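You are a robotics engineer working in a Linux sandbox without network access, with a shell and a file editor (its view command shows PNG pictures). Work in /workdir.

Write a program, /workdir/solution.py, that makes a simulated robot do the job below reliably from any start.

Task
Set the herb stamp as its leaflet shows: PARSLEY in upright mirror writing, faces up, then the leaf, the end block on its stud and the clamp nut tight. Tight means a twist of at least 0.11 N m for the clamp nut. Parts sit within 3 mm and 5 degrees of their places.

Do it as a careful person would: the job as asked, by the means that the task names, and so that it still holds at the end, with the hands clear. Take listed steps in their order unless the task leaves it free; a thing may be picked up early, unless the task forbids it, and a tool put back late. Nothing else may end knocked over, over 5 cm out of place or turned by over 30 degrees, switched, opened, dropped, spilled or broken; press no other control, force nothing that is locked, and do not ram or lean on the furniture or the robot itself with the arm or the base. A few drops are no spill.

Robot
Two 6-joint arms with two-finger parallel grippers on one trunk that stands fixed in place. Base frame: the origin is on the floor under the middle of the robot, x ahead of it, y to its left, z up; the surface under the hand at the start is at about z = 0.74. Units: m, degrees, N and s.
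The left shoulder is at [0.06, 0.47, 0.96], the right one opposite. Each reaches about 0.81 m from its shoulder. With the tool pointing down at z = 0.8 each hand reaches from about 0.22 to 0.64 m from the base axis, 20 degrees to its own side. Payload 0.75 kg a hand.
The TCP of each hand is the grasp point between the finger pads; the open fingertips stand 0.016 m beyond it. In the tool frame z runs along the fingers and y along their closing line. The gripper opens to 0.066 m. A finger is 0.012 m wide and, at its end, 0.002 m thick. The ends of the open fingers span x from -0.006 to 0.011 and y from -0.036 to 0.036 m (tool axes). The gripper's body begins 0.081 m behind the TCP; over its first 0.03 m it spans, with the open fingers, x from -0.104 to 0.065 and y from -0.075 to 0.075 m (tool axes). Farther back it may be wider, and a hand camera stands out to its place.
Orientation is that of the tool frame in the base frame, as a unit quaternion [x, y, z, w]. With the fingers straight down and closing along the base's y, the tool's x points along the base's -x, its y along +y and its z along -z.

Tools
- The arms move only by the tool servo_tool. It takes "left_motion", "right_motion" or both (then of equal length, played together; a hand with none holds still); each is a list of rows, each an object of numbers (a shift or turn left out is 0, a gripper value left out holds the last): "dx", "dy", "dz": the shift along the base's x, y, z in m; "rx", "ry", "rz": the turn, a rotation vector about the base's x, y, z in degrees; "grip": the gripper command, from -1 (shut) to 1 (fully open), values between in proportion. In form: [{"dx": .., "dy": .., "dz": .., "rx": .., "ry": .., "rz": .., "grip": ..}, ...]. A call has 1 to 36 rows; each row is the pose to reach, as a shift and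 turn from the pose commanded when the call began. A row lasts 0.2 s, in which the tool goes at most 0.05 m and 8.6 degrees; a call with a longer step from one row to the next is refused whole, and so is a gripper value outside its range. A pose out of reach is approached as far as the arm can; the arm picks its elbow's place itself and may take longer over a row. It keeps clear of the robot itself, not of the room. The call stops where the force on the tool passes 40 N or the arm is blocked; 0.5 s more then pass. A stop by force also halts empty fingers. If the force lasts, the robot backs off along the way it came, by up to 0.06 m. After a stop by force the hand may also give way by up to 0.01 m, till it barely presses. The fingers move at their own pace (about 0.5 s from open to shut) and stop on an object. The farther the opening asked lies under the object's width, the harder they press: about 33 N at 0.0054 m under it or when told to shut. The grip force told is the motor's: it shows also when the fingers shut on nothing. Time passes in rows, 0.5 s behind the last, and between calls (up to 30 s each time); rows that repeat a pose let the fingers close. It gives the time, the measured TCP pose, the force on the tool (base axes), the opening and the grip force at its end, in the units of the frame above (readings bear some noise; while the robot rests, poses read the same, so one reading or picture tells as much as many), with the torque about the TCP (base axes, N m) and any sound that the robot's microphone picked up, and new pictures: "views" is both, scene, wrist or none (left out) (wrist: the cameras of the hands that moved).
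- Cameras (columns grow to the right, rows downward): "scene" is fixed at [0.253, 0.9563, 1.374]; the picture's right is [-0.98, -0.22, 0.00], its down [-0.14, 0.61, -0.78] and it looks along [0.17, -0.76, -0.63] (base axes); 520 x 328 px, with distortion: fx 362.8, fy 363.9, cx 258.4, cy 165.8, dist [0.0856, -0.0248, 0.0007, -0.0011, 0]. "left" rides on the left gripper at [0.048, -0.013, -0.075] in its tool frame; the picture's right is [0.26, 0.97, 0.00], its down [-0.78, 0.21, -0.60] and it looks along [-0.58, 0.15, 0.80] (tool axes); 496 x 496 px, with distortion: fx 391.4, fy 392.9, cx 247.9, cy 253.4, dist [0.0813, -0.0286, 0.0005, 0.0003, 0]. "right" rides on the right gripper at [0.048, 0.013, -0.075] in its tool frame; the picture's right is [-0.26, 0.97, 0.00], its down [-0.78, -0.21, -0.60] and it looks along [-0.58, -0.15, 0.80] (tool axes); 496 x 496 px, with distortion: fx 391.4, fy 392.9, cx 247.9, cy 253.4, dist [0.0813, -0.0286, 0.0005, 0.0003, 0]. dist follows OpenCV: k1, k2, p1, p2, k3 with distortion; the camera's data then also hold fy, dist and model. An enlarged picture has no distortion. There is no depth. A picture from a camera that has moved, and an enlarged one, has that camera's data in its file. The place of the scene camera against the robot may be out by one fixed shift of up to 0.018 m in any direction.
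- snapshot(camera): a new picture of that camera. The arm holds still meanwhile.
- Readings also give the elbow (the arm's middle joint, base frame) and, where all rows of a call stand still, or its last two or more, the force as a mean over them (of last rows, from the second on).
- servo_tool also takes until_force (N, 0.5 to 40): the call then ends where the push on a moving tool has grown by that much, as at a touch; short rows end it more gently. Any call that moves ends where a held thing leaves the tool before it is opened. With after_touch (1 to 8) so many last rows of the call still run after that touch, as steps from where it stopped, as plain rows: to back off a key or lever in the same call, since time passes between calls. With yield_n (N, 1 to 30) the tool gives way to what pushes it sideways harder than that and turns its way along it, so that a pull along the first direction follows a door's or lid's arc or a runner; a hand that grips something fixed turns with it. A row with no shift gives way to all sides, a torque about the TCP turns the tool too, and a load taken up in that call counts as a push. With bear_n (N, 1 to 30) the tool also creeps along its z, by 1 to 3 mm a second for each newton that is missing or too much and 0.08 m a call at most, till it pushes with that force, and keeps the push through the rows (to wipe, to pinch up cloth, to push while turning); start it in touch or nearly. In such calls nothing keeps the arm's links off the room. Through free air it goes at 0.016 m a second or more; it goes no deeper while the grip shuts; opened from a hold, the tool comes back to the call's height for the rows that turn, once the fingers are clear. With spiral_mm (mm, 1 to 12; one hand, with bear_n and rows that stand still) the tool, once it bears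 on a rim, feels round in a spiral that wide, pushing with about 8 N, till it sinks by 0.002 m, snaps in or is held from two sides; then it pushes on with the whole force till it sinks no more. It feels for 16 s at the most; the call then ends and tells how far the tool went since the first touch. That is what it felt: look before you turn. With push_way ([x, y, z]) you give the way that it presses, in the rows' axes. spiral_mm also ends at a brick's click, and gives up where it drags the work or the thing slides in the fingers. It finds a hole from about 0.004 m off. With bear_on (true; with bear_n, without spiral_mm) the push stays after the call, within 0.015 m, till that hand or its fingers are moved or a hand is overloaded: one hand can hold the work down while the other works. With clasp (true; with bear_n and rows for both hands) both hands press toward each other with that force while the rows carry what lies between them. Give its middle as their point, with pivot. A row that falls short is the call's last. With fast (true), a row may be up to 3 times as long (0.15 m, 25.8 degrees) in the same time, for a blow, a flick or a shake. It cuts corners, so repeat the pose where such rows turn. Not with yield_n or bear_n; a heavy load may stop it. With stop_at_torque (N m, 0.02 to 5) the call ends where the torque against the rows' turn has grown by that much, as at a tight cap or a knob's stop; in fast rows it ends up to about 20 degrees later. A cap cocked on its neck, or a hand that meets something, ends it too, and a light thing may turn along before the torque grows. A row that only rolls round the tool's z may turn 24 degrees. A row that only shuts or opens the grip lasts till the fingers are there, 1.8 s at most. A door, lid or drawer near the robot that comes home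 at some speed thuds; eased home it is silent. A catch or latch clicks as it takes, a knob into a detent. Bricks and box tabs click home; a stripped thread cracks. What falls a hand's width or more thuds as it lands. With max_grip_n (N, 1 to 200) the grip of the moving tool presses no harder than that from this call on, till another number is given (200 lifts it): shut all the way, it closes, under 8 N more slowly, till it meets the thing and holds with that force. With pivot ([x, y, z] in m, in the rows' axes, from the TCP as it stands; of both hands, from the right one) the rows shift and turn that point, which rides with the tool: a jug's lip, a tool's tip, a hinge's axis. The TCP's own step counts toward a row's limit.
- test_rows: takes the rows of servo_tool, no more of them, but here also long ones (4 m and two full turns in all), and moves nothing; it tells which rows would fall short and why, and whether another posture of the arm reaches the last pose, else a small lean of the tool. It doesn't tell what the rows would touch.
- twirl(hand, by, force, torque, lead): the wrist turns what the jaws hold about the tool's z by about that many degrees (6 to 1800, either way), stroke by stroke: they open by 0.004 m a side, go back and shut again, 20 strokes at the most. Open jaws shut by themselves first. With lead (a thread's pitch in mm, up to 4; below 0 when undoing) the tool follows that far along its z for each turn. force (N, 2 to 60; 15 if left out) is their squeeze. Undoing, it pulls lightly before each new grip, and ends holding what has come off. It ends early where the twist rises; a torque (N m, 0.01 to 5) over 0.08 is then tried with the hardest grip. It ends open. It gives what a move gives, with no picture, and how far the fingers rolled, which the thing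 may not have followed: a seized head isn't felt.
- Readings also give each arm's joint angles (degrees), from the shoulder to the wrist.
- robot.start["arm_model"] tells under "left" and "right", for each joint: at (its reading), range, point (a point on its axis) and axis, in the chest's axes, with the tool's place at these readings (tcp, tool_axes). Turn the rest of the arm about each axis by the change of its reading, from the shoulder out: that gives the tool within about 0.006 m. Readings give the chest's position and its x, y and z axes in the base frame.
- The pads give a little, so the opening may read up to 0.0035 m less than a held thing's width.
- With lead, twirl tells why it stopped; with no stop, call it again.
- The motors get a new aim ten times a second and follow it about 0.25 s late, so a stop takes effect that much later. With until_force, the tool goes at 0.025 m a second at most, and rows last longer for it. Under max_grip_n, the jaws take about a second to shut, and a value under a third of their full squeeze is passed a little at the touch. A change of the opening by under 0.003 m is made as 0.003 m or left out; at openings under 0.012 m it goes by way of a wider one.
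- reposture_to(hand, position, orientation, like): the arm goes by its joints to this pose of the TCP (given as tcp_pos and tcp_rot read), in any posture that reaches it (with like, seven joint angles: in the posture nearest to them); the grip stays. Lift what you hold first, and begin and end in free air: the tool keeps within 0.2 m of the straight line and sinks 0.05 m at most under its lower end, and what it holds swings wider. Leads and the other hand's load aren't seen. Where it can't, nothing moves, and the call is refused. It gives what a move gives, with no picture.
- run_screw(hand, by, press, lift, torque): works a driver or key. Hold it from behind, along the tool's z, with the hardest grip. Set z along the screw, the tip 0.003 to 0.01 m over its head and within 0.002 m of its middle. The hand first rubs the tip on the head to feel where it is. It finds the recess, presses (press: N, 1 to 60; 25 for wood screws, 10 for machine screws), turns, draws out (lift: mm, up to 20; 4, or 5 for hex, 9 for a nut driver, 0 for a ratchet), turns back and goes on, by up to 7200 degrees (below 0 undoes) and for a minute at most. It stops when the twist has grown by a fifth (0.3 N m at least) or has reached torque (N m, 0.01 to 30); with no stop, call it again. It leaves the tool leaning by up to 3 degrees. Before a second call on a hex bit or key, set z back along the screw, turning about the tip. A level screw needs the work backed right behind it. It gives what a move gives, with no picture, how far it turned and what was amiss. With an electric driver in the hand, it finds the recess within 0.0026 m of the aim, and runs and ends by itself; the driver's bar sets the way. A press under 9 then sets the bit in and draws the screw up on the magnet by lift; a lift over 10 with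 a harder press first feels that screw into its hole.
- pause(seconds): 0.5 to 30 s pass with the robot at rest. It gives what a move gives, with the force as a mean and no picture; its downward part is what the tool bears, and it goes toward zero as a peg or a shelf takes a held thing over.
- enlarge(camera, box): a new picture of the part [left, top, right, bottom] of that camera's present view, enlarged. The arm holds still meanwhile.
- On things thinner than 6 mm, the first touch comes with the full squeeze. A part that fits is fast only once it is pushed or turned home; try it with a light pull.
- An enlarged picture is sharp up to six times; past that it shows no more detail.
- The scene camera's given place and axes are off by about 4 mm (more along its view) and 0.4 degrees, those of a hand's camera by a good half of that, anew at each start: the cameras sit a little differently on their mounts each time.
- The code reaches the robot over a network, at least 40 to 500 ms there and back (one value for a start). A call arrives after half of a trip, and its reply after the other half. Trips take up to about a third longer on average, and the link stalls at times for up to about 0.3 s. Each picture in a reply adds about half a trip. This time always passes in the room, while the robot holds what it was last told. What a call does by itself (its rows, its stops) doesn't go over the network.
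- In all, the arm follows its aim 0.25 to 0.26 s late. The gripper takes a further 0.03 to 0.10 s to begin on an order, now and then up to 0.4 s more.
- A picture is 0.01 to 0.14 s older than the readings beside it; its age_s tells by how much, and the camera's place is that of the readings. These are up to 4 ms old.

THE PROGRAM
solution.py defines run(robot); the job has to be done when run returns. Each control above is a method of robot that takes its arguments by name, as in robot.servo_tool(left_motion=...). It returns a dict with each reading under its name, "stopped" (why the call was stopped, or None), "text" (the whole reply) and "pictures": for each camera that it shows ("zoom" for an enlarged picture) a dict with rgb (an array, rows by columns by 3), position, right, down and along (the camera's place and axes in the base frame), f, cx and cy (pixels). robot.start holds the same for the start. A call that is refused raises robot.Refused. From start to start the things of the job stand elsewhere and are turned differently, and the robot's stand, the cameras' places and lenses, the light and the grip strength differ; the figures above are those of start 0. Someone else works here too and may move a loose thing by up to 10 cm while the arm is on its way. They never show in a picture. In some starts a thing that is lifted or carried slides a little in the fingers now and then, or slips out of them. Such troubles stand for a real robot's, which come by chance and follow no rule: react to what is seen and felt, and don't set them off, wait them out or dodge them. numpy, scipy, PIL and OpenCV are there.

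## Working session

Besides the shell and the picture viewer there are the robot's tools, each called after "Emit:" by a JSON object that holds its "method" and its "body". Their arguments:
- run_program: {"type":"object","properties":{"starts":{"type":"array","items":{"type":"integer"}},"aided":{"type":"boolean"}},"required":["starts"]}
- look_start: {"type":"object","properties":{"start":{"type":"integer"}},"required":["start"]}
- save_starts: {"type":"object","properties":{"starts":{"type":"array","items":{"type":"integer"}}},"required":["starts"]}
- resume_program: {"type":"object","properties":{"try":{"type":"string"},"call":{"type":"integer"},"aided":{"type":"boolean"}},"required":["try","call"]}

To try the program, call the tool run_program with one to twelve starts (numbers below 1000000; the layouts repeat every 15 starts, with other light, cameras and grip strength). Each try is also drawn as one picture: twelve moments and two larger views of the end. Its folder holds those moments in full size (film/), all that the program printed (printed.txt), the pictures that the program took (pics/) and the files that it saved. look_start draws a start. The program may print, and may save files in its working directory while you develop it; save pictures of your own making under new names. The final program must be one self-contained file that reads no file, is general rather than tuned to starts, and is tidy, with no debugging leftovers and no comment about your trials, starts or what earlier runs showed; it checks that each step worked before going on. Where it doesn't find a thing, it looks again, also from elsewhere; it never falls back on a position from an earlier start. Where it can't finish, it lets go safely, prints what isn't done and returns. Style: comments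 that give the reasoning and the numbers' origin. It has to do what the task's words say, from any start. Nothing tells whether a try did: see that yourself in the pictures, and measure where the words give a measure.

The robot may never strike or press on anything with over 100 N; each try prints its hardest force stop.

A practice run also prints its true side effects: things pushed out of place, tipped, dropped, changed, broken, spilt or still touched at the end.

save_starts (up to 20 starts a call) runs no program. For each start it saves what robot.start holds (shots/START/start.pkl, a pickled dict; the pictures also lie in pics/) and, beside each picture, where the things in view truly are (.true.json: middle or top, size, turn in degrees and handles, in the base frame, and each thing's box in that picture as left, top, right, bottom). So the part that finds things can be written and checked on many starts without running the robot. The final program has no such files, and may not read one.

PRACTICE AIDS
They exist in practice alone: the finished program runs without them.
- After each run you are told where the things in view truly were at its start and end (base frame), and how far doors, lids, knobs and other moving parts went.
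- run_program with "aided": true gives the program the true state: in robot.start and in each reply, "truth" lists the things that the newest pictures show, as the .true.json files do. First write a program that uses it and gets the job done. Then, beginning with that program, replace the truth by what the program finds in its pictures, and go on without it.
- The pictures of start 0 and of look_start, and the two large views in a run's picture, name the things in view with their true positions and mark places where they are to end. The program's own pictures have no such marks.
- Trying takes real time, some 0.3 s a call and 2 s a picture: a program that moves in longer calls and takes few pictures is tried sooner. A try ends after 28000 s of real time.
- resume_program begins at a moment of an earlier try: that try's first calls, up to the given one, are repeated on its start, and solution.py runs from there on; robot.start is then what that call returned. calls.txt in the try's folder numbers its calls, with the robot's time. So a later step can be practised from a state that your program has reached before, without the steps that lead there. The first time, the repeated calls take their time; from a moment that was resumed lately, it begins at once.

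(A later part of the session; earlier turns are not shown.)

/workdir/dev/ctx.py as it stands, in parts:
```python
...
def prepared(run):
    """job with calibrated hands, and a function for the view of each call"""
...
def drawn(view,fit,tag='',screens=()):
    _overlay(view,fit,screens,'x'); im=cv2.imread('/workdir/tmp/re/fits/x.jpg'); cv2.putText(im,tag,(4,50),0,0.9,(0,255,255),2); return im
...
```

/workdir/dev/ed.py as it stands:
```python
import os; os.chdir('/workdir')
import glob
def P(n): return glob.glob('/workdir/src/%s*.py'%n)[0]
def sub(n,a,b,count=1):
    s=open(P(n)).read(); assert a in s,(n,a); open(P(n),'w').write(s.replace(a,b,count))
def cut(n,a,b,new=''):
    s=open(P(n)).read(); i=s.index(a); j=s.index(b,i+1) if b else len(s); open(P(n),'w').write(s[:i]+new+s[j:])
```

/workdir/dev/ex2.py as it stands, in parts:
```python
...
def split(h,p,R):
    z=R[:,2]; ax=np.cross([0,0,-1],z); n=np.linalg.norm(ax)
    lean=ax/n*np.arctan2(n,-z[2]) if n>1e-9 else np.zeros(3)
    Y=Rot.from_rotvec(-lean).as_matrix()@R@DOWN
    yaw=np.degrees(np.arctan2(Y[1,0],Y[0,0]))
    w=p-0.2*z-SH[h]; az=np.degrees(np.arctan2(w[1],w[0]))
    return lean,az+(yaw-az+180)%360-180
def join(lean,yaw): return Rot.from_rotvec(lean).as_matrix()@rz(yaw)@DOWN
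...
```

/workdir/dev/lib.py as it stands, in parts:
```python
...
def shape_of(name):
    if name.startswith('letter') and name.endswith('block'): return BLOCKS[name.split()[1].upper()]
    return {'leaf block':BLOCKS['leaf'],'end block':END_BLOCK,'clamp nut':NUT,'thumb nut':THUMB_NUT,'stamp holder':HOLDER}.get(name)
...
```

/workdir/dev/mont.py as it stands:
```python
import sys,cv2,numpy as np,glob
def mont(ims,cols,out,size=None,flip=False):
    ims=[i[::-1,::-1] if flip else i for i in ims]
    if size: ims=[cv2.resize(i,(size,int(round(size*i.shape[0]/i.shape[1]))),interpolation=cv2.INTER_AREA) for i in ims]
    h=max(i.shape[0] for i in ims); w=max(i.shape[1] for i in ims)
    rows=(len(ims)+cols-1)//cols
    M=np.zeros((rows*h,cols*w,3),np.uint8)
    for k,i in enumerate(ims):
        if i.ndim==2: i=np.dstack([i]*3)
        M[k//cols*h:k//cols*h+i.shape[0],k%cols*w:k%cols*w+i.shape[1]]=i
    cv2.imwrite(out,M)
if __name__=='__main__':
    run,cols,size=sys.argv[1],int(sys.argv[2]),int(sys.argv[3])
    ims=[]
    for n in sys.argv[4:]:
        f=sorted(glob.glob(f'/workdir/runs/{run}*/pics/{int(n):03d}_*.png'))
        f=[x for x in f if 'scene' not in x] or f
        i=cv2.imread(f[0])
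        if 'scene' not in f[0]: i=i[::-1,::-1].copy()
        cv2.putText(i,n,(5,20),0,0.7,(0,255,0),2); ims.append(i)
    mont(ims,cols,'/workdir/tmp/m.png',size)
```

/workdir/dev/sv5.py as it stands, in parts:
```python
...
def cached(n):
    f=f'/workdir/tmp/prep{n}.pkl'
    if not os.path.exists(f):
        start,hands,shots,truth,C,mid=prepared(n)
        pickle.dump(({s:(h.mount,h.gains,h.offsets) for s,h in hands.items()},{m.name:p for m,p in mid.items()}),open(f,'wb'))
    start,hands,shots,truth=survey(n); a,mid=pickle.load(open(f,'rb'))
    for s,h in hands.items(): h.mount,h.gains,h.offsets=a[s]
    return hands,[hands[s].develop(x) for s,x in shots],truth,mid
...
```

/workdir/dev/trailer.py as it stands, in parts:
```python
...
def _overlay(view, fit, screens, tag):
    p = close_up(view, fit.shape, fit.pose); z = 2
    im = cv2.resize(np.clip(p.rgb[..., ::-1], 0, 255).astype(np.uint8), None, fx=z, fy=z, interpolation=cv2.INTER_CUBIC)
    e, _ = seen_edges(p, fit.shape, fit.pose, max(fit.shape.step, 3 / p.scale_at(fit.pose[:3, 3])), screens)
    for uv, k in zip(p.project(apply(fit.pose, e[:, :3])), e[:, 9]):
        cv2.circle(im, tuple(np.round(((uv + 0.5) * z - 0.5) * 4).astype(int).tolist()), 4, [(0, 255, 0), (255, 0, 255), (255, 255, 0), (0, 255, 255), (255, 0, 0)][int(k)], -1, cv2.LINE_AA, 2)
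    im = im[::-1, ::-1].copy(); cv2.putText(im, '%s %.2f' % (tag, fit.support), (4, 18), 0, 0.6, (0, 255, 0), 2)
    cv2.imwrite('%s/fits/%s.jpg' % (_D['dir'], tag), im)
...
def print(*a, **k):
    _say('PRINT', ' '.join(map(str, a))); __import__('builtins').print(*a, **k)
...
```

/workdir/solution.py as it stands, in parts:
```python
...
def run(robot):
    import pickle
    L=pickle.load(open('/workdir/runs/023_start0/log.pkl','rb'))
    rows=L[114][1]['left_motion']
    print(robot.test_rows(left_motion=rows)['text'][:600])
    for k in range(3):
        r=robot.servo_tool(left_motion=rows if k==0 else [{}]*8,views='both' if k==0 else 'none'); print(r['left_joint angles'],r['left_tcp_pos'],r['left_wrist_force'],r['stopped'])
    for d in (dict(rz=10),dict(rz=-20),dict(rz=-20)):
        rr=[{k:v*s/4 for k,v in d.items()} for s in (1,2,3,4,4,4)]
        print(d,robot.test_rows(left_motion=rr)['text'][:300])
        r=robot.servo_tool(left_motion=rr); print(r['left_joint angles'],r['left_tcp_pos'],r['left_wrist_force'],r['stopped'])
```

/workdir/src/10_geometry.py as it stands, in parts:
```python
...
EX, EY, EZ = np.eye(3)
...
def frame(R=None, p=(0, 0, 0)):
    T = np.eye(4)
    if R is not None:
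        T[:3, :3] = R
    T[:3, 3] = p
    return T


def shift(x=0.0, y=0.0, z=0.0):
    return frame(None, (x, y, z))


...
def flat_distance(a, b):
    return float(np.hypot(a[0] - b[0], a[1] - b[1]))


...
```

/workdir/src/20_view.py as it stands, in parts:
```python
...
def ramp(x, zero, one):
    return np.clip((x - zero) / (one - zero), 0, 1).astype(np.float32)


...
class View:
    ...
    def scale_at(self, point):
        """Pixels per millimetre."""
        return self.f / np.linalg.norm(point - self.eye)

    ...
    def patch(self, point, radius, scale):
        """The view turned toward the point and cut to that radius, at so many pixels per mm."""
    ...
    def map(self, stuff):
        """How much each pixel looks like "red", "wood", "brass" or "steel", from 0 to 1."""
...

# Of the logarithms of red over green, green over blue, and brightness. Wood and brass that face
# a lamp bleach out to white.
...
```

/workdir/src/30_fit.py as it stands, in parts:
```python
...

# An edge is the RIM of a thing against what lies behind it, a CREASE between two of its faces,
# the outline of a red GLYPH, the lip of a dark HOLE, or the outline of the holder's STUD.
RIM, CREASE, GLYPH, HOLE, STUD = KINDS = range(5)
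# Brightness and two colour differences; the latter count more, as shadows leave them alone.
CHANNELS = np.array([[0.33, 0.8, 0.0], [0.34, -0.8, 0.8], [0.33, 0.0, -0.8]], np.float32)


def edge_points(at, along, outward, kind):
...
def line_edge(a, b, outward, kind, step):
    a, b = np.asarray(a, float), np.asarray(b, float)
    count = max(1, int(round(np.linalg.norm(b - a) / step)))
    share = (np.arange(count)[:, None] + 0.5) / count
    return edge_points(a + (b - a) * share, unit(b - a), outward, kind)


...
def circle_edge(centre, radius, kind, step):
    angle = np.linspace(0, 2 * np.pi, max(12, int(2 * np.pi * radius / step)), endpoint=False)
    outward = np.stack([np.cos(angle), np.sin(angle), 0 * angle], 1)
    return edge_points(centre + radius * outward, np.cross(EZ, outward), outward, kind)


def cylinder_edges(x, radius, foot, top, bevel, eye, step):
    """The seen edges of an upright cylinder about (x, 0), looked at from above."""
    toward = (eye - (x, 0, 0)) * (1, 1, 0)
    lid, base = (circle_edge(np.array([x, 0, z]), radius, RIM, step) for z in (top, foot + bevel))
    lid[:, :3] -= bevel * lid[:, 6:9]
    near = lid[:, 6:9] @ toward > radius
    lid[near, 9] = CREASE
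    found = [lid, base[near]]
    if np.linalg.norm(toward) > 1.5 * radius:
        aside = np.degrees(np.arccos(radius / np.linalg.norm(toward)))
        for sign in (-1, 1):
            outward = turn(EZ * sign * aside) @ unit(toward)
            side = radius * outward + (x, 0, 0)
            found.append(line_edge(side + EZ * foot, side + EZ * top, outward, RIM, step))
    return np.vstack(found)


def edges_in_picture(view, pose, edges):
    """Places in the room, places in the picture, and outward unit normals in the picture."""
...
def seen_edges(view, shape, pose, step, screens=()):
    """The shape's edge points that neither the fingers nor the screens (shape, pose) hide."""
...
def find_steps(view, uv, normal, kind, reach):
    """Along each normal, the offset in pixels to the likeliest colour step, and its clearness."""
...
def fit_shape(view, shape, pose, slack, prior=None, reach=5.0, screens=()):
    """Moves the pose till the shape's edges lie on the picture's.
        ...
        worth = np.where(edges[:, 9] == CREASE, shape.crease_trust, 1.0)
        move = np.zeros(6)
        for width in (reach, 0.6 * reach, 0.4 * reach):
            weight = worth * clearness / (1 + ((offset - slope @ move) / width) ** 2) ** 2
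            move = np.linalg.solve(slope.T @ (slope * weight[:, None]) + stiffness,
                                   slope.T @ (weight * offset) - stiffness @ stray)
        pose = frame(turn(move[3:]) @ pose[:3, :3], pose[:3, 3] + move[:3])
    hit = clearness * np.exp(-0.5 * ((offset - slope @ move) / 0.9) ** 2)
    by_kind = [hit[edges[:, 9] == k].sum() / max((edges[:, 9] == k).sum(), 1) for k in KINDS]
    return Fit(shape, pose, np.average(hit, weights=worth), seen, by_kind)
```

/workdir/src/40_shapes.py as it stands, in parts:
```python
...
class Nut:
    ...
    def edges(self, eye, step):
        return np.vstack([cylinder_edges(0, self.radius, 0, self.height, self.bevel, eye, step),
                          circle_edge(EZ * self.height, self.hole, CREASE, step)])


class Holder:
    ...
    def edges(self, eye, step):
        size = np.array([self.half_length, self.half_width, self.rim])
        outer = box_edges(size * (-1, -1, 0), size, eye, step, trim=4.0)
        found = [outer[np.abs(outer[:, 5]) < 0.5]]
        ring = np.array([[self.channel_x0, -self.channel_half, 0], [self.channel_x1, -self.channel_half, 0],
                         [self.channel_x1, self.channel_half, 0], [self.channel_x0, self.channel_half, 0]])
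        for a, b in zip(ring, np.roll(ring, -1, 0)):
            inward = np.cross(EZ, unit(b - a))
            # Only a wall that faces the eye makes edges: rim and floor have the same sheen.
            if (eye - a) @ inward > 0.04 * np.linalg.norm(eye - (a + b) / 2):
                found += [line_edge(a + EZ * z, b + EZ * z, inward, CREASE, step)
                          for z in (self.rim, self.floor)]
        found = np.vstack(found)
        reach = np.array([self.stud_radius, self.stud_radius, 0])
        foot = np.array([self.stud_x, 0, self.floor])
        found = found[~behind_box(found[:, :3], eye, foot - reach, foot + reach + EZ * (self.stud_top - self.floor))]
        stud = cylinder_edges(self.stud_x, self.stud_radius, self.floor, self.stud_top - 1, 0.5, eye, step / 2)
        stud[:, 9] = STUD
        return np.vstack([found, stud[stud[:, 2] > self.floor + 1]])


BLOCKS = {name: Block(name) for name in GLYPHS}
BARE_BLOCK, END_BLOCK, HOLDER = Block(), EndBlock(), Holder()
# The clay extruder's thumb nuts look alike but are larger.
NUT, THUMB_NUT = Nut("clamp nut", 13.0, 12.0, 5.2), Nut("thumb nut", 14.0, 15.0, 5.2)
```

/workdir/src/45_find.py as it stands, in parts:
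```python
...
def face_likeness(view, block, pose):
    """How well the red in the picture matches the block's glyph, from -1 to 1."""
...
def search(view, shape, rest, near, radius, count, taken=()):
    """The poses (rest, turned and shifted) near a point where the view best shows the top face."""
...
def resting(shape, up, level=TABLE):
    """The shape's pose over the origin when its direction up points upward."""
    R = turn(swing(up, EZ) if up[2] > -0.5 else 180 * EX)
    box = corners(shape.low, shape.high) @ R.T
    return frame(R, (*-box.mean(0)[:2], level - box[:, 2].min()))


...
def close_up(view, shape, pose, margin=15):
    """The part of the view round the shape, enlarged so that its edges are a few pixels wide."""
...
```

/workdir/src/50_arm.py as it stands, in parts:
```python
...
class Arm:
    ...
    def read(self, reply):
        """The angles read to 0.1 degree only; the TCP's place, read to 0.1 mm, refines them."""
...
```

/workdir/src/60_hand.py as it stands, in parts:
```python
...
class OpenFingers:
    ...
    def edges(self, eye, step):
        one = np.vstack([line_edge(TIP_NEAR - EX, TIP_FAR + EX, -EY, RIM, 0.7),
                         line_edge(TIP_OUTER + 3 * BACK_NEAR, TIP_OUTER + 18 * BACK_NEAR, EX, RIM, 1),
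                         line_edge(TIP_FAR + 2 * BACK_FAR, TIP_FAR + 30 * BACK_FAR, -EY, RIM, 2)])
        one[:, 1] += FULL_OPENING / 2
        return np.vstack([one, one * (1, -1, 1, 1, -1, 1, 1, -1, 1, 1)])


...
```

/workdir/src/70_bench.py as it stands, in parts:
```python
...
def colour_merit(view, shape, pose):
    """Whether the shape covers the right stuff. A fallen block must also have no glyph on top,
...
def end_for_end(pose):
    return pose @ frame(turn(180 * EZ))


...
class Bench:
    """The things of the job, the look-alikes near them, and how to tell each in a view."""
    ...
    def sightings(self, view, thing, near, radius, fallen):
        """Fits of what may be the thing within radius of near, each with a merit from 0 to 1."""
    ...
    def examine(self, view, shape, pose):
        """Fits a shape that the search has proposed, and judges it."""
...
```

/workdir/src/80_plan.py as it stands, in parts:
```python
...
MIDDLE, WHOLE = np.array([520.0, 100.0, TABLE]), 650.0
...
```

View /workdir/tmp/m.png

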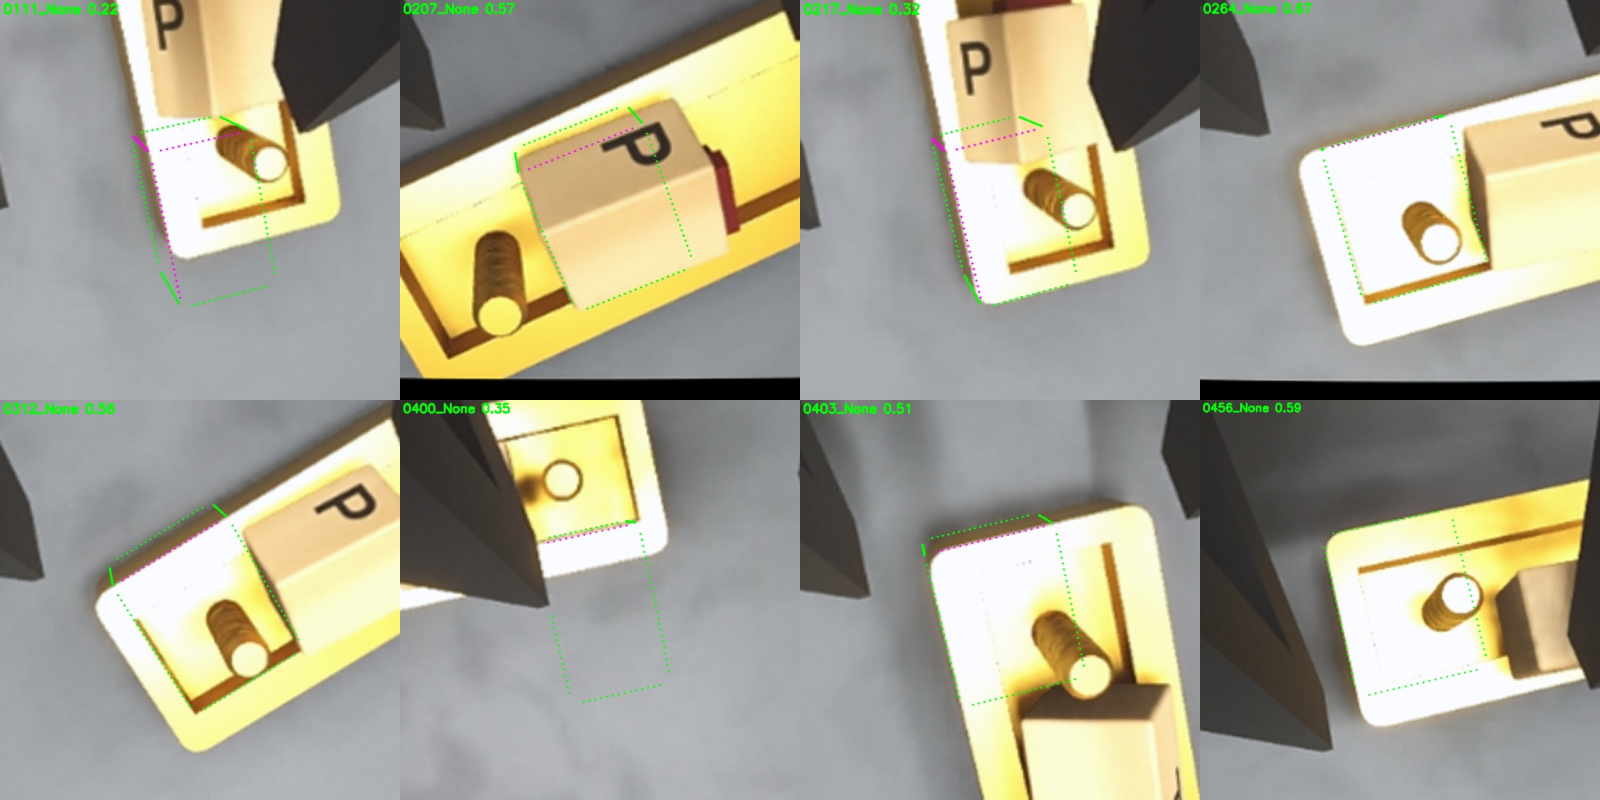

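```bash
cd /workdir/dev; cat > t7.py <<'E'
from ctx import *
job,L,first,V=prepared('023_start0')
b=job.bench
for i in first:
    v=V(i)
    for up in [EZ]:
        for pose in search(v,NUT,resting(NUT,up),MIDDLE,WHOLE,5,[]):
            f=b.examine(v,NUT,pose)
            if f.support>0.5 and f.merit>0.2: say(i,v.hand.side,np.round(f.pose[:3,3]),'sup %.2f merit %.2f raised %.3f'%(f.support,f.merit,f.raised),np.round(f.by_kind,2))
for i,p in ((350,(426,66.5,743)),(326,(432.5,-113,751)),(337,(498,-16,744.5)),(376,(425.8,66.7,743.7))):
    v=V(i); pose=shift(*p); patch=close_up(v,NUT,pose); f=fit_shape(patch,NUT,pose,(3,3,3,1,1,1))
    e,_=seen_edges(patch,NUT,f.pose,1.2); pts,uv,n=edges_in_picture(patch,f.pose,e); o,c=find_steps(patch,uv,n,e[:,9],2.0)
    r=np.hypot(e[:,0],e[:,1])
    for name,m in (('lid far',(r>10)&(e[:,2]>11.9)&(e[:,9]==RIM)),('lid near',(r>10)&(e[:,9]==CREASE)),('hole',r<10),('foot',e[:,2]<0.5),('side',(e[:,2]>0.5)&(e[:,2]<11.9))):
        say(i,name,m.sum(),'off %.2f sd %.2f clear %.2f'%(o[m].mean(),o[m].std(),c[m].mean()), 'scale %.1f'%patch.scale_at(pose[:3,3]))
E
OMP_NUM_THREADS=1 python t7.py
```

```text
6 right [ 432. -116.  753.] sup 0.69 merit 0.69 raised 0.041 [0.78 0.37 0.   0.   0.  ]
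6 right [ 500. -110.  752.] sup 0.75 merit 0.75 raised 0.033 [0.85 0.43 0.   0.   0.  ]
8 right [ 436. -116.  762.] sup 0.83 merit 0.83 raised 0.067 [0.92 0.49 0.   0.   0.  ]
8 right [ 504. -111.  758.] sup 0.73 merit 0.64 raised 0.052 [0.81 0.49 0.   0.   0.  ]
8 right [495. -21. 739.] sup 0.85 merit 0.53 raised -0.002 [0.85 0.85 0.   0.   0.  ]
10 right [ 441. -116.  758.] sup 0.72 merit 0.55 raised 0.053 [0.81 0.47 0.   0.   0.  ]
12 right [ 440. -116.  758.] sup 0.76 merit 0.76 raised 0.051 [0.86 0.46 0.   0.   0.  ]
15 right [ 451. -127.  752.] sup 0.71 merit 0.71 raised 0.026 [0.86 0.28 0.   0.   0.  ]
15 right [ 523. -121.  750.] sup 0.68 merit 0.68 raised 0.020 [0.84 0.24 0.   0.   0.  ]
350 lid far 39 off 0.03 sd 0.25 clear 1.00 scale 3.7
350 lid near 29 off -0.06 sd 0.23 clear 1.00 scale 3.7
350 hole 27 off -0.29 sd 0.75 clear 0.94 scale 3.7
350 foot 29 off -0.43 sd 1.14 clear 0.51 scale 3.7
350 side 20 off -2.13 sd 0.26 clear 0.40 scale 3.7
326 lid far 41 off 0.37 sd 0.57 clear 1.00 scale 3.7
326 lid near 27 off 0.71 sd 0.43 clear 1.00 scale 3.7
326 hole 27 off -1.69 sd 0.79 clear 0.78 scale 3.7
326 foot 27 off -1.09 sd 0.86 clear 0.35 scale 3.7
326 side 20 off -1.30 sd 0.51 clear 0.95 scale 3.7
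337 lid far 42 off -0.04 sd 0.19 clear 1.00 scale 4.2
337 lid near 26 off 0.12 sd 0.18 clear 1.00 scale 4.2
337 hole 27 off -0.09 sd 0.18 clear 1.00 scale 4.2
337 foot 26 off -0.39 sd 0.82 clear 0.82 scale 4.2
337 side 20 off -0.31 sd 1.14 clear 0.91 scale 4.2
376 lid far 39 off 0.01 sd 0.25 clear 1.00 scale 4.3
376 lid near 29 off -0.16 sd 0.20 clear 1.00 scale 4.3
376 hole 27 off 0.10 sd 0.10 clear 1.00 scale 4.3
376 foot 29 off -0.04 sd 0.60 clear 0.85 scale 4.3
376 side 20 off -0.63 sd 1.37 clear 0.59 scale 4.3
```

```bash
cd /workdir/dev; cat > t7.py <<'E'
from ctx import *
job,L,first,V=prepared('023_start0')
b=job.bench; ims=[]
for i in (6,8,10,25):
    v=V(i); ims.append(v.rgb[::-1,::-1,::-1].clip(0,255).astype(np.uint8))
v=V(8); f=b.examine(v,NUT,shift(495,-21,740)); ims.append(drawn(v,f)); say(f.seen,f.merit,colour_merit(v,NUT,f.pose))
mont(ims,3,'/workdir/tmp/m.png',500)
E
OMP_NUM_THREADS=1 python t7.py
```

```text
1.0 0.5343862129810981 0.6236192
```

View /workdir/tmp/m.png

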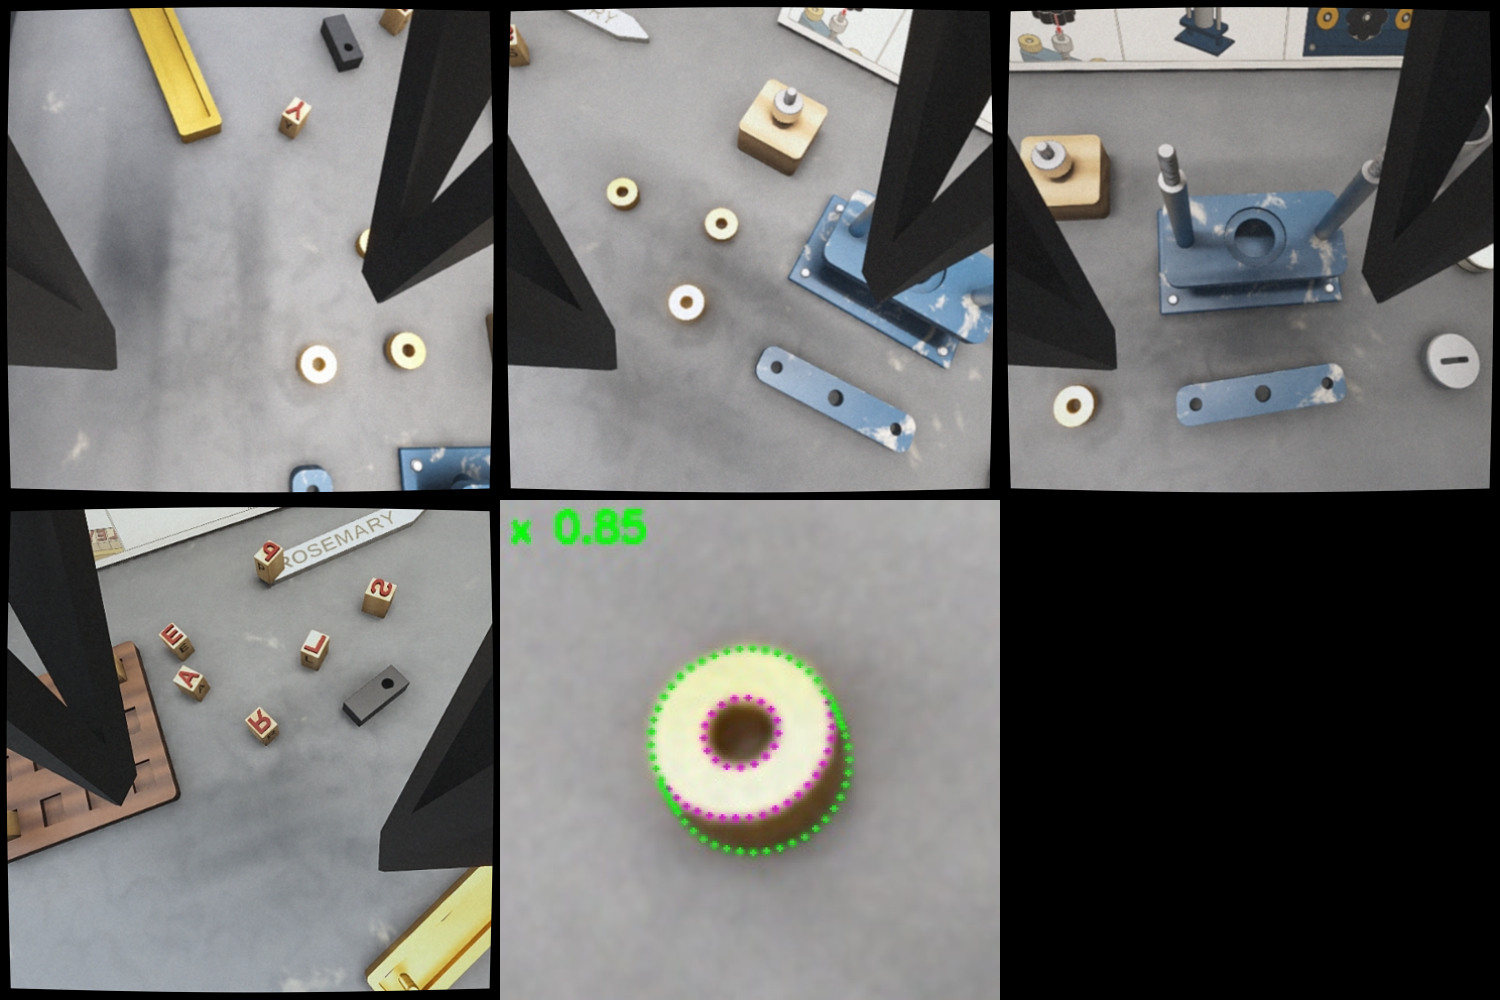

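```bash
cd /workdir/dev; cat sv12.py; ls ../tmp | head -50; ls ../runs/014_start105
```

```text
from sv5 import *
for n in map(int,sys.argv[1:]):
    hands,V,truth,mid=cached(n); B=Bench(); t0=time.time()
    for v in V:
        for f in B.standing(v): B.blocks[f.shape.name].pose=f.pose
    T={shape_of(k).name:t for k,t in truth.items() if shape_of(k) is not None}; o=[]
    for t in [B.holder,B.end_block,B.nut]+[p for p in B.parts[:8] if p.pose is None]:
        if t is B.nut:
            F=[f for v in V for f in B.sightings(v,t,np.array([520,100,0.]),650,False)]
            o.append(' '.join('%.0f/%.0f%s'%(f.raised*1000,f.merit*100,'*' if flat_distance(f.pose[:3,3],np.array(T[t.name]['centre'])*1000)<40 else '') for f in sorted(F,key=lambda f:f.raised) if flat_distance(f.pose[:3,3],np.array(T[t.name]['centre'])*1000)>40))
        if not B.find(t,V,np.array([520,100,0.]),650): o.append(t.name+' NOT FOUND'); continue
        tt=T[t.name]; o.append('%s d %.0f dyaw %.0f'%(t.name,flat_distance(t.middle,np.array(tt['centre'])*1000),wrap(heading(t.pose[:3,0])-tt['yaw']) if t is not B.nut else len(B.thumb_nuts))+(' z %s'%np.round(t.pose[:3,2],1) if isinstance(t.shape,Block) else ''))
    print(n,'t %.0f'%(time.time()-t0),' | '.join(o))
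a.png
all_scene.png
b.png
cal_019.pkl
cal_023_start0.pkl
cal_023_start7.pkl
candsa.pkl
candsb.pkl
err.pkl
glyph_soft.pkl
glyphs.txt
m.png
m0.png
m1.png
m7.png
m9.png
o1.txt
prep105.pkl
prep106.pkl
prep107.pkl
prep108.pkl
prep109.pkl
prep110.pkl
prep111.pkl
prep112.pkl
prep113.pkl
prep114.pkl
prep115.pkl
prep116.pkl
re
calls.txt
film
film.png
pics
printed.txt
solution.py
survey.pkl
```

```bash
cd /workdir/dev; cat sv5.py | head -50; python - <<'E'
from ed import *
cut('20','# Of the logarithms',None,'''def bleached(light):
    """Wood and brass that face a lamp lose their colour as they near white."""
    return np.maximum(light - 5.3, 0)


# Of the logarithms of red over green, green over blue, and brightness.
STUFFS = {
    "red": lambda rg, gb, light: ramp(rg - 0.7 * np.maximum(gb, 0), 0.15, 0.5),
    "wood": lambda rg, gb, light: ramp(rg + gb + 1.7 * bleached(light), 0.12, 0.4),
    "brass": lambda rg, gb, light: ramp(gb + 2.5 * bleached(light), 0.15, 0.6),
    "steel": lambda rg, gb, light: ramp(np.abs(rg) + np.abs(gb), 0.25, 0.1) * ramp(light, 5.4, 5.0),
}
''')
sub('30','''# An edge is the RIM of a thing against what lies behind it, a CREASE between two of its faces,
# the outline of a red GLYPH, the lip of a dark HOLE, or the outline of the holder's STUD.
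RIM, CREASE, GLYPH, HOLE, STUD = KINDS = range(5)
''','''# An edge is the RIM of a thing against what lies behind it, a CREASE between two of its faces,
# the outline of a red GLYPH, the lip of a dark HOLE, the outline of the holder's STUD, an END of
# the holder, or the BORE of a nut.
RIM, CREASE, GLYPH, HOLE, STUD, END, BORE = KINDS = range(7)
# Of edges that are there, over half is found; of those that aren't, under 0.3.
UNDECIDED = 0.42
''')
sub('30','''    by_kind = [hit[edges[:, 9] == k].sum() / max((edges[:, 9] == k).sum(), 1) for k in KINDS]
''','''    by_kind = [np.r_[hit[edges[:, 9] == k], UNDECIDED, UNDECIDED].mean() for k in KINDS]
''')
sub('30','''    found = [lid, base[near]]
''','''    # The foot often lies in shadow, so it counts no more than a crease.
    base[:, 9] = CREASE
    found = [lid, base[near]]
''')
sub('30','line_edge(side + EZ * foot, side + EZ * top, outward, RIM, step)','line_edge(side + EZ * foot, side + EZ * top, outward, CREASE, step)')
sub('40','circle_edge(EZ * self.height, self.hole, CREASE, step)','circle_edge(EZ * self.height, self.hole, BORE, step)')
sub('40','''        found = np.vstack(found)
        reach =''','''        found = np.vstack(found)
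        found[np.abs(found[:, 4]) > 0.5, 9] = END
        reach =''')
sub('40','Nut("thumb nut", 14.0, 15.0, 5.2)','Nut("thumb nut", 14.0, 15.0, 5.0)')
E
sed -i 's/(0, 255, 255), (255, 0, 0)\]/(0, 255, 255), (255, 0, 0), (0, 128, 255), (0, 0, 255)]/' trailer.py
cat > t8.py <<'E'
from sv5 import *
for n in map(int,sys.argv[1:]):
    hands,V,truth,mid=cached(n); B=Bench(); B.good_merit=0.5
    T={shape_of(k).name:t for k,t in truth.items() if shape_of(k) is not None}; o=[]
    for v in V:
        v.maps={}
        for f in B.sightings(v,B.nut,np.array([520,100,0.]),650,False):
            g=fit_shape(close_up(v,NUT,f.pose),THUMB_NUT,shift(*(f.pose[:3,3]+0.07*(f.pose[:3,3]-v.eye)-2*EZ)),(10,10,10,2,2,2),reach=3.0)
            o.append((flat_distance(f.pose[:3,3],np.array(T['clamp nut']['centre'])*1000)<40,f.merit,f.raised,f.by_kind[BORE],f.support,g.support,g.by_kind[BORE]))
    for t in (True,False): print(n,t,' | '.join('m%.0f r%.0f b%.0f s%.0f t%.0f,%.0f'%tuple(100*np.array(x[1:])) for x in o if x[0]==t))
E
OMP_NUM_THREADS=1 python t8.py $(seq 105 116) | cut -c1-260
```

```text
from sv4 import *
import os
def cached(n):
    f=f'/workdir/tmp/prep{n}.pkl'
    if not os.path.exists(f):
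        start,hands,shots,truth,C,mid=prepared(n)
        pickle.dump(({s:(h.mount,h.gains,h.offsets) for s,h in hands.items()},{m.name:p for m,p in mid.items()}),open(f,'wb'))
    start,hands,shots,truth=survey(n); a,mid=pickle.load(open(f,'rb'))
    for s,h in hands.items(): h.mount,h.gains,h.offsets=a[s]
    return hands,[hands[s].develop(x) for s,x in shots],truth,mid
if __name__=='__main__':
  for n in map(int,sys.argv[1:]):
    hands,V,truth,mid=cached(n); t0=time.time()
    G=Grid((230,-500),(830,680),1.0); G2=Grid((200,-500),(830,680),0.5)
    def show(name,found):
        t=np.array(truth[name]['centre'])*1000 if name in truth else np.zeros(3)
        return ' '.join('%.2f%s'%(s,'*' if flat_distance(p[:3,3],t)<28 else '') for s,p in found)
    lying=[k for k,t in truth.items() if isinstance(shape_of(k),Block) and t['centre'][2]<0.753]
    print(n,'holder',show('stamp holder',search(V,G2,HOLDER,resting(HOLDER,EZ),np.arange(0,180,3),2)),
      '| end',show('end block',search(V,G,END_BLOCK,resting(END_BLOCK,EZ),np.arange(0,180,7.5),3)),
      '| nut',show('clamp nut',search(V,G,NUT,resting(NUT,EZ),[0],5)),
      '| lie',show((lying+[''])[0],search(V,G,BARE_BLOCK,resting(BARE_BLOCK,EX),np.arange(0,180,10),4)),'t %.1f'%(time.time()-t0))
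105 True m82 r-0 b45 s82 t89,85 | m82 r1 b42 s82 t86,79 | m90 r1 b81 s90 t90,79 | m87 r0 b62 s87 t89,82
105 False m67 r3 b45 s67 t84,61 | m66 r4 b48 s66 t84,76 | m52 r6 b31 s52 t67,52 | m52 r6 b37 s52 t71,61 | m52 r-5 b82 s52 t48,72 | m54 r-3 b48 s54 t49,38
106 True m58 r-0 b65 s84 t93,89 | m74 r-1 b43 s74 t77,81 | m84 r1 b59 s84 t83,76 | m83 r0 b54 s83 t82,70 | m85 r1 b58 s85 t81,74
106 False m67 r6 b32 s67 t77,74 | m60 r7 b31 s69 t84,73 | m70 r9 b19 s75 t93,74 | m66 r7 b33 s66 t83,73 | m57 r4 b48 s57 t63,58 | m61 r6 b41 s67 t83,86 | m66 r4 b26 s66 t76,62 | m66 r-1 b38 s66 t69,59
107 True m77 r-1 b65 s84 t90,84 | m87 r-1 b69 s87 t92,88 | m71 r-1 b76 s94 t96,82 | m91 r-2 b82 s91 t91,82
107 False m74 r3 b61 s74 t77,81 | m74 r3 b53 s74 t79,71 | m71 r5 b50 s71 t79,81 | m72 r4 b52 s72 t78,79 | m75 r6 b44 s75 t92,88 | m69 r4 b47 s69 t78,82 | m70 r4 b40 s70 t82,74
108 True m91 r-0 b79 s91 t91,84
108 False m72 r6 b53 s80 t92,92 | m74 r5 b55 s74 t86,92 | m75 r6 b47 s75 t88,92 | m82 r5 b56 s82 t95,91 | m58 r3 b72 s58 t63,59 | m74 r5 b58 s74 t91,93 | m76 r4 b67 s76 t87,92 | m72 r4 b55 s72 t86,86 | m56 r-1 b31 s68 t63,44
109 True m72 r2 b59 s81 t89,92 | m81 r-2 b41 s81 t88,82
109 False m65 r6 b48 s65 t86,82 | m64 r6 b43 s64 t85,72 | m60 r5 b67 s60 t75,65 | m74 r7 b45 s74 t87,91 | m65 r5 b21 s65 t86,54 | m60 r5 b19 s60 t80,56
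110 True m85 r0 b69 s85 t90,88 | m85 r-0 b60 s85 t91,91 | m86 r-1 b68 s86 t88,91
110 False m69 r6 b29 s69 t87,81 | m75 r8 b30 s76 t96,85 | m54 r2 b58 s54 t66,72 | m70 r6 b35 s70 t82,88 | m69 r6 b32 s69 t82,84 | m66 r4 b38 s66 t79,79 | m69 r1 b51 s69 t78,81
111 True m86 r-1 b54 s86 t88,80 | m91 r-0 b79 s91 t87,69 | m88 r-0 b65 s88 t90,80 | m76 r-0 b51 s76 t72,73 | m90 r-0 b71 s90 t87,77
111 False m76 r7 b44 s76 t89,90 | m76 r9 b33 s76 t97,86 | m75 r7 b48 s75 t87,89 | m77 r7 b44 s77 t92,92 | m67 r5 b57 s67 t83,91 | m72 r4 b54 s72 t85,86 | m72 r4 b39 s72 t85,78 | m52 r2 b28 s52 t52,34
112 True m83 r-1 b76 s83 t87,84 | m90 r-1 b89 s90 t87,66 | m86 r-1 b70 s86 t91,91
112 False m71 r6 b43 s71 t86,82 | m69 r5 b50 s69 t82,92 | m74 r3 b56 s74 t87,86
113 True m88 r0 b67 s88 t91,89 | m87 r0 b57 s87 t88,79 | m87 r1 b75 s87 t90,89 | m87 r1 b72 s87 t91,90 | m89 r0 b65 s89 t91,89
113 False m73 r3 b57 s73 t87,88 | m74 r4 b58 s74 t84,90 | m52 r7 b71 s71 t79,85 | m71 r6 b41 s71 t82,89
114 True m54 r-0 b72 s86 t88,82 | m87 r0 b71 s92 t96,85 | m89 r-1 b81 s89 t90,83 | m83 r-0 b48 s83 t89,82
114 False m72 r5 b61 s72 t79,76 | m72 r4 b54 s72 t83,72 | m72 r6 b46 s72 t83,81 | m77 r6 b52 s77 t85,80 | m68 r7 b47 s76 t88,84 | m53 r4 b58 s68 t69,51
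115 True m76 r0 b47 s76 t88,89 | m75 r0 b39 s75 t87,76
115 False m63 r9 b21 s63 t78,75 | m52 r6 b46 s61 t83,88 | m67 r9 b26 s78 t97,86 | m65 r9 b30 s69 t86,85 | m64 r5 b48 s66 t78,58 | m67 r5 b32 s67 t90,77 | m68 r4 b50 s68 t82,79
116 True m82 r0 b41 s82 t85,81 | m79 r1 b41 s79 t81,74 | m85 r2 b83 s96 t86,75
116 False m60 r9 b8 s60 t70,38 | m56 r10 b7 s56 t64,34 | m58 r9 b9 s58 t70,46 | m67 r8 b10 s67 t81,50 | m55 r8 b23 s55 t71,49 | m51 r7 b29 s51 t63,64
```

```bash
cd /workdir/dev; python - <<'E'
from ed import *
sub('30','''# the outline of a red GLYPH, the lip of a dark HOLE, the outline of the holder's STUD, an END of
# the holder, or the BORE of a nut.
RIM, CREASE, GLYPH, HOLE, STUD, END, BORE = KINDS = range(7)''','''# the outline of a red GLYPH, the lip of a dark HOLE, the holder's STUD, or an END of the holder.
RIM, CREASE, GLYPH, HOLE, STUD, END = KINDS = range(6)''')
sub('40','self.hole, BORE, step','self.hole, RIM, step')
E
cat > t8.py <<'E'
from ctx import *
import re
from collections import defaultdict
for run in sys.argv[1:]:
    job,L,first,V=prepared(run); b=job.bench; R=defaultdict(list); lines=open(glob.glob('/workdir/runs/%s*/trace.txt'%run)[0]).read().split('\n'); placed=[]; hp=None; held=None
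    for j,l in enumerate(lines):
        m=re.match(r' *(\d+) +track (.*?) sup (\S+) seen (\S+) .*-> \[(.*)\|(.*)\]',l)
        if not m or 'y' in m[6] or float(m[3])<0.6: continue
        i=int(m[1]); pose=frame(Rotation.from_euler('xyz',list(map(float,m[6].split())),degrees=True).as_matrix(),list(map(float,m[5].split()))); v=V(i); nxt=lines[j+1].split()[1]
        if m[2] in BLOCKS:
            if nxt=='sits' and m[2] not in placed: placed.append(m[2])
            if nxt=='hold': held=(i,BLOCKS[m[2]],pose)
            sc=[(BLOCKS[n],hp@b.blocks[n].seat) for n in placed if n!=m[2]] if nxt=='sits' else []
            if nxt=='sits' and i%3: continue
            p=close_up(v,BARE_BLOCK,pose); fs=[fit_shape(p,s,q,(1,1,1,1,1,1),reach=3.0,screens=sc) for s,q in ((BLOCKS[m[2]],pose),(BLOCKS[m[2]],end_for_end(pose)),(BLOCKS['B' if m[2]!='B' else 'P'],pose))]
            R[nxt].append([x for f in fs for x in (f.support,f.by_kind[GLYPH],face_likeness(v,f.shape,f.pose))]+[m[2] in('S','leaf')])
        elif m[2]=='holder':
            hp=pose; sc=[(BLOCKS[n],hp@b.blocks[n].seat) for n in placed]+([held[1:]] if held and held[0]==i else [])
            fs=[fit_shape(v,HOLDER,q,(.5,.5,.5,.3,.3,.3),reach=3.0,screens=sc) for q in (pose,end_for_end(pose),pose@shift(8))]
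            R['holder'].append([x for f in fs for x in (f.support,f.by_kind[END],f.by_kind[STUD])]+[0])
    for k,a in R.items():
        a=np.array(a,float); say(run,k,len(a)); 
        for q in (0,10,50,90,100): say('  ',q,np.round(np.r_[np.percentile(a[:,:3],q,axis=0),np.percentile(a[a[:,9]==0,3:6],q,axis=0),np.percentile(a[:,6:9],q,axis=0)],2))
E
OMP_NUM_THREADS=1 python t8.py 023_start0
```

```text
023_start0 holder 31
   0 [0.5  0.23 0.14 0.66 0.42 0.05 0.43 0.16 0.09]
   10 [0.7  0.42 0.42 0.81 0.42 0.42 0.6  0.21 0.11]
   50 [0.95 0.7  0.42 0.96 0.71 0.42 0.78 0.23 0.25]
   90 [0.99 0.91 0.89 0.99 0.91 0.42 0.97 0.42 0.42]
   100 [0.99 0.94 0.9  0.99 0.94 0.42 0.99 0.46 0.42]
023_start0 seen 34
   0 [ 0.74  0.25  0.71  0.58  0.07 -0.12  0.5   0.08  0.16]
   10 [ 0.83  0.91  0.91  0.58  0.1  -0.    0.55  0.13  0.26]
   50 [0.89 0.94 0.96 0.62 0.19 0.22 0.66 0.41 0.68]
   90 [0.92 0.95 0.98 0.72 0.53 0.5  0.71 0.53 0.73]
   100 [0.93 0.96 0.98 0.76 0.55 0.53 0.79 0.66 0.75]
023_start0 hold 28
   0 [ 0.75  0.73  0.63  0.42  0.09 -0.16  0.31  0.11  0.17]
   10 [ 0.79  0.8   0.84  0.46  0.13 -0.08  0.37  0.16  0.21]
   50 [0.87 0.93 0.88 0.48 0.23 0.17 0.5  0.4  0.52]
   90 [0.91 0.96 0.91 0.58 0.43 0.45 0.66 0.56 0.69]
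   100 [0.93 0.97 0.93 0.64 0.49 0.52 0.73 0.66 0.71]
023_start0 sits 25
   0 [ 0.69  0.87  0.9   0.42  0.09 -0.25  0.43  0.28  0.18]
   10 [ 0.72  0.88  0.93  0.44  0.11 -0.25  0.52  0.29  0.22]
   50 [0.91 0.93 0.97 0.56 0.33 0.32 0.66 0.59 0.66]
   90 [0.97 0.96 0.97 0.62 0.53 0.59 0.74 0.68 0.76]
   100 [0.98 0.96 0.97 0.64 0.62 0.59 0.75 0.74 0.76]
```

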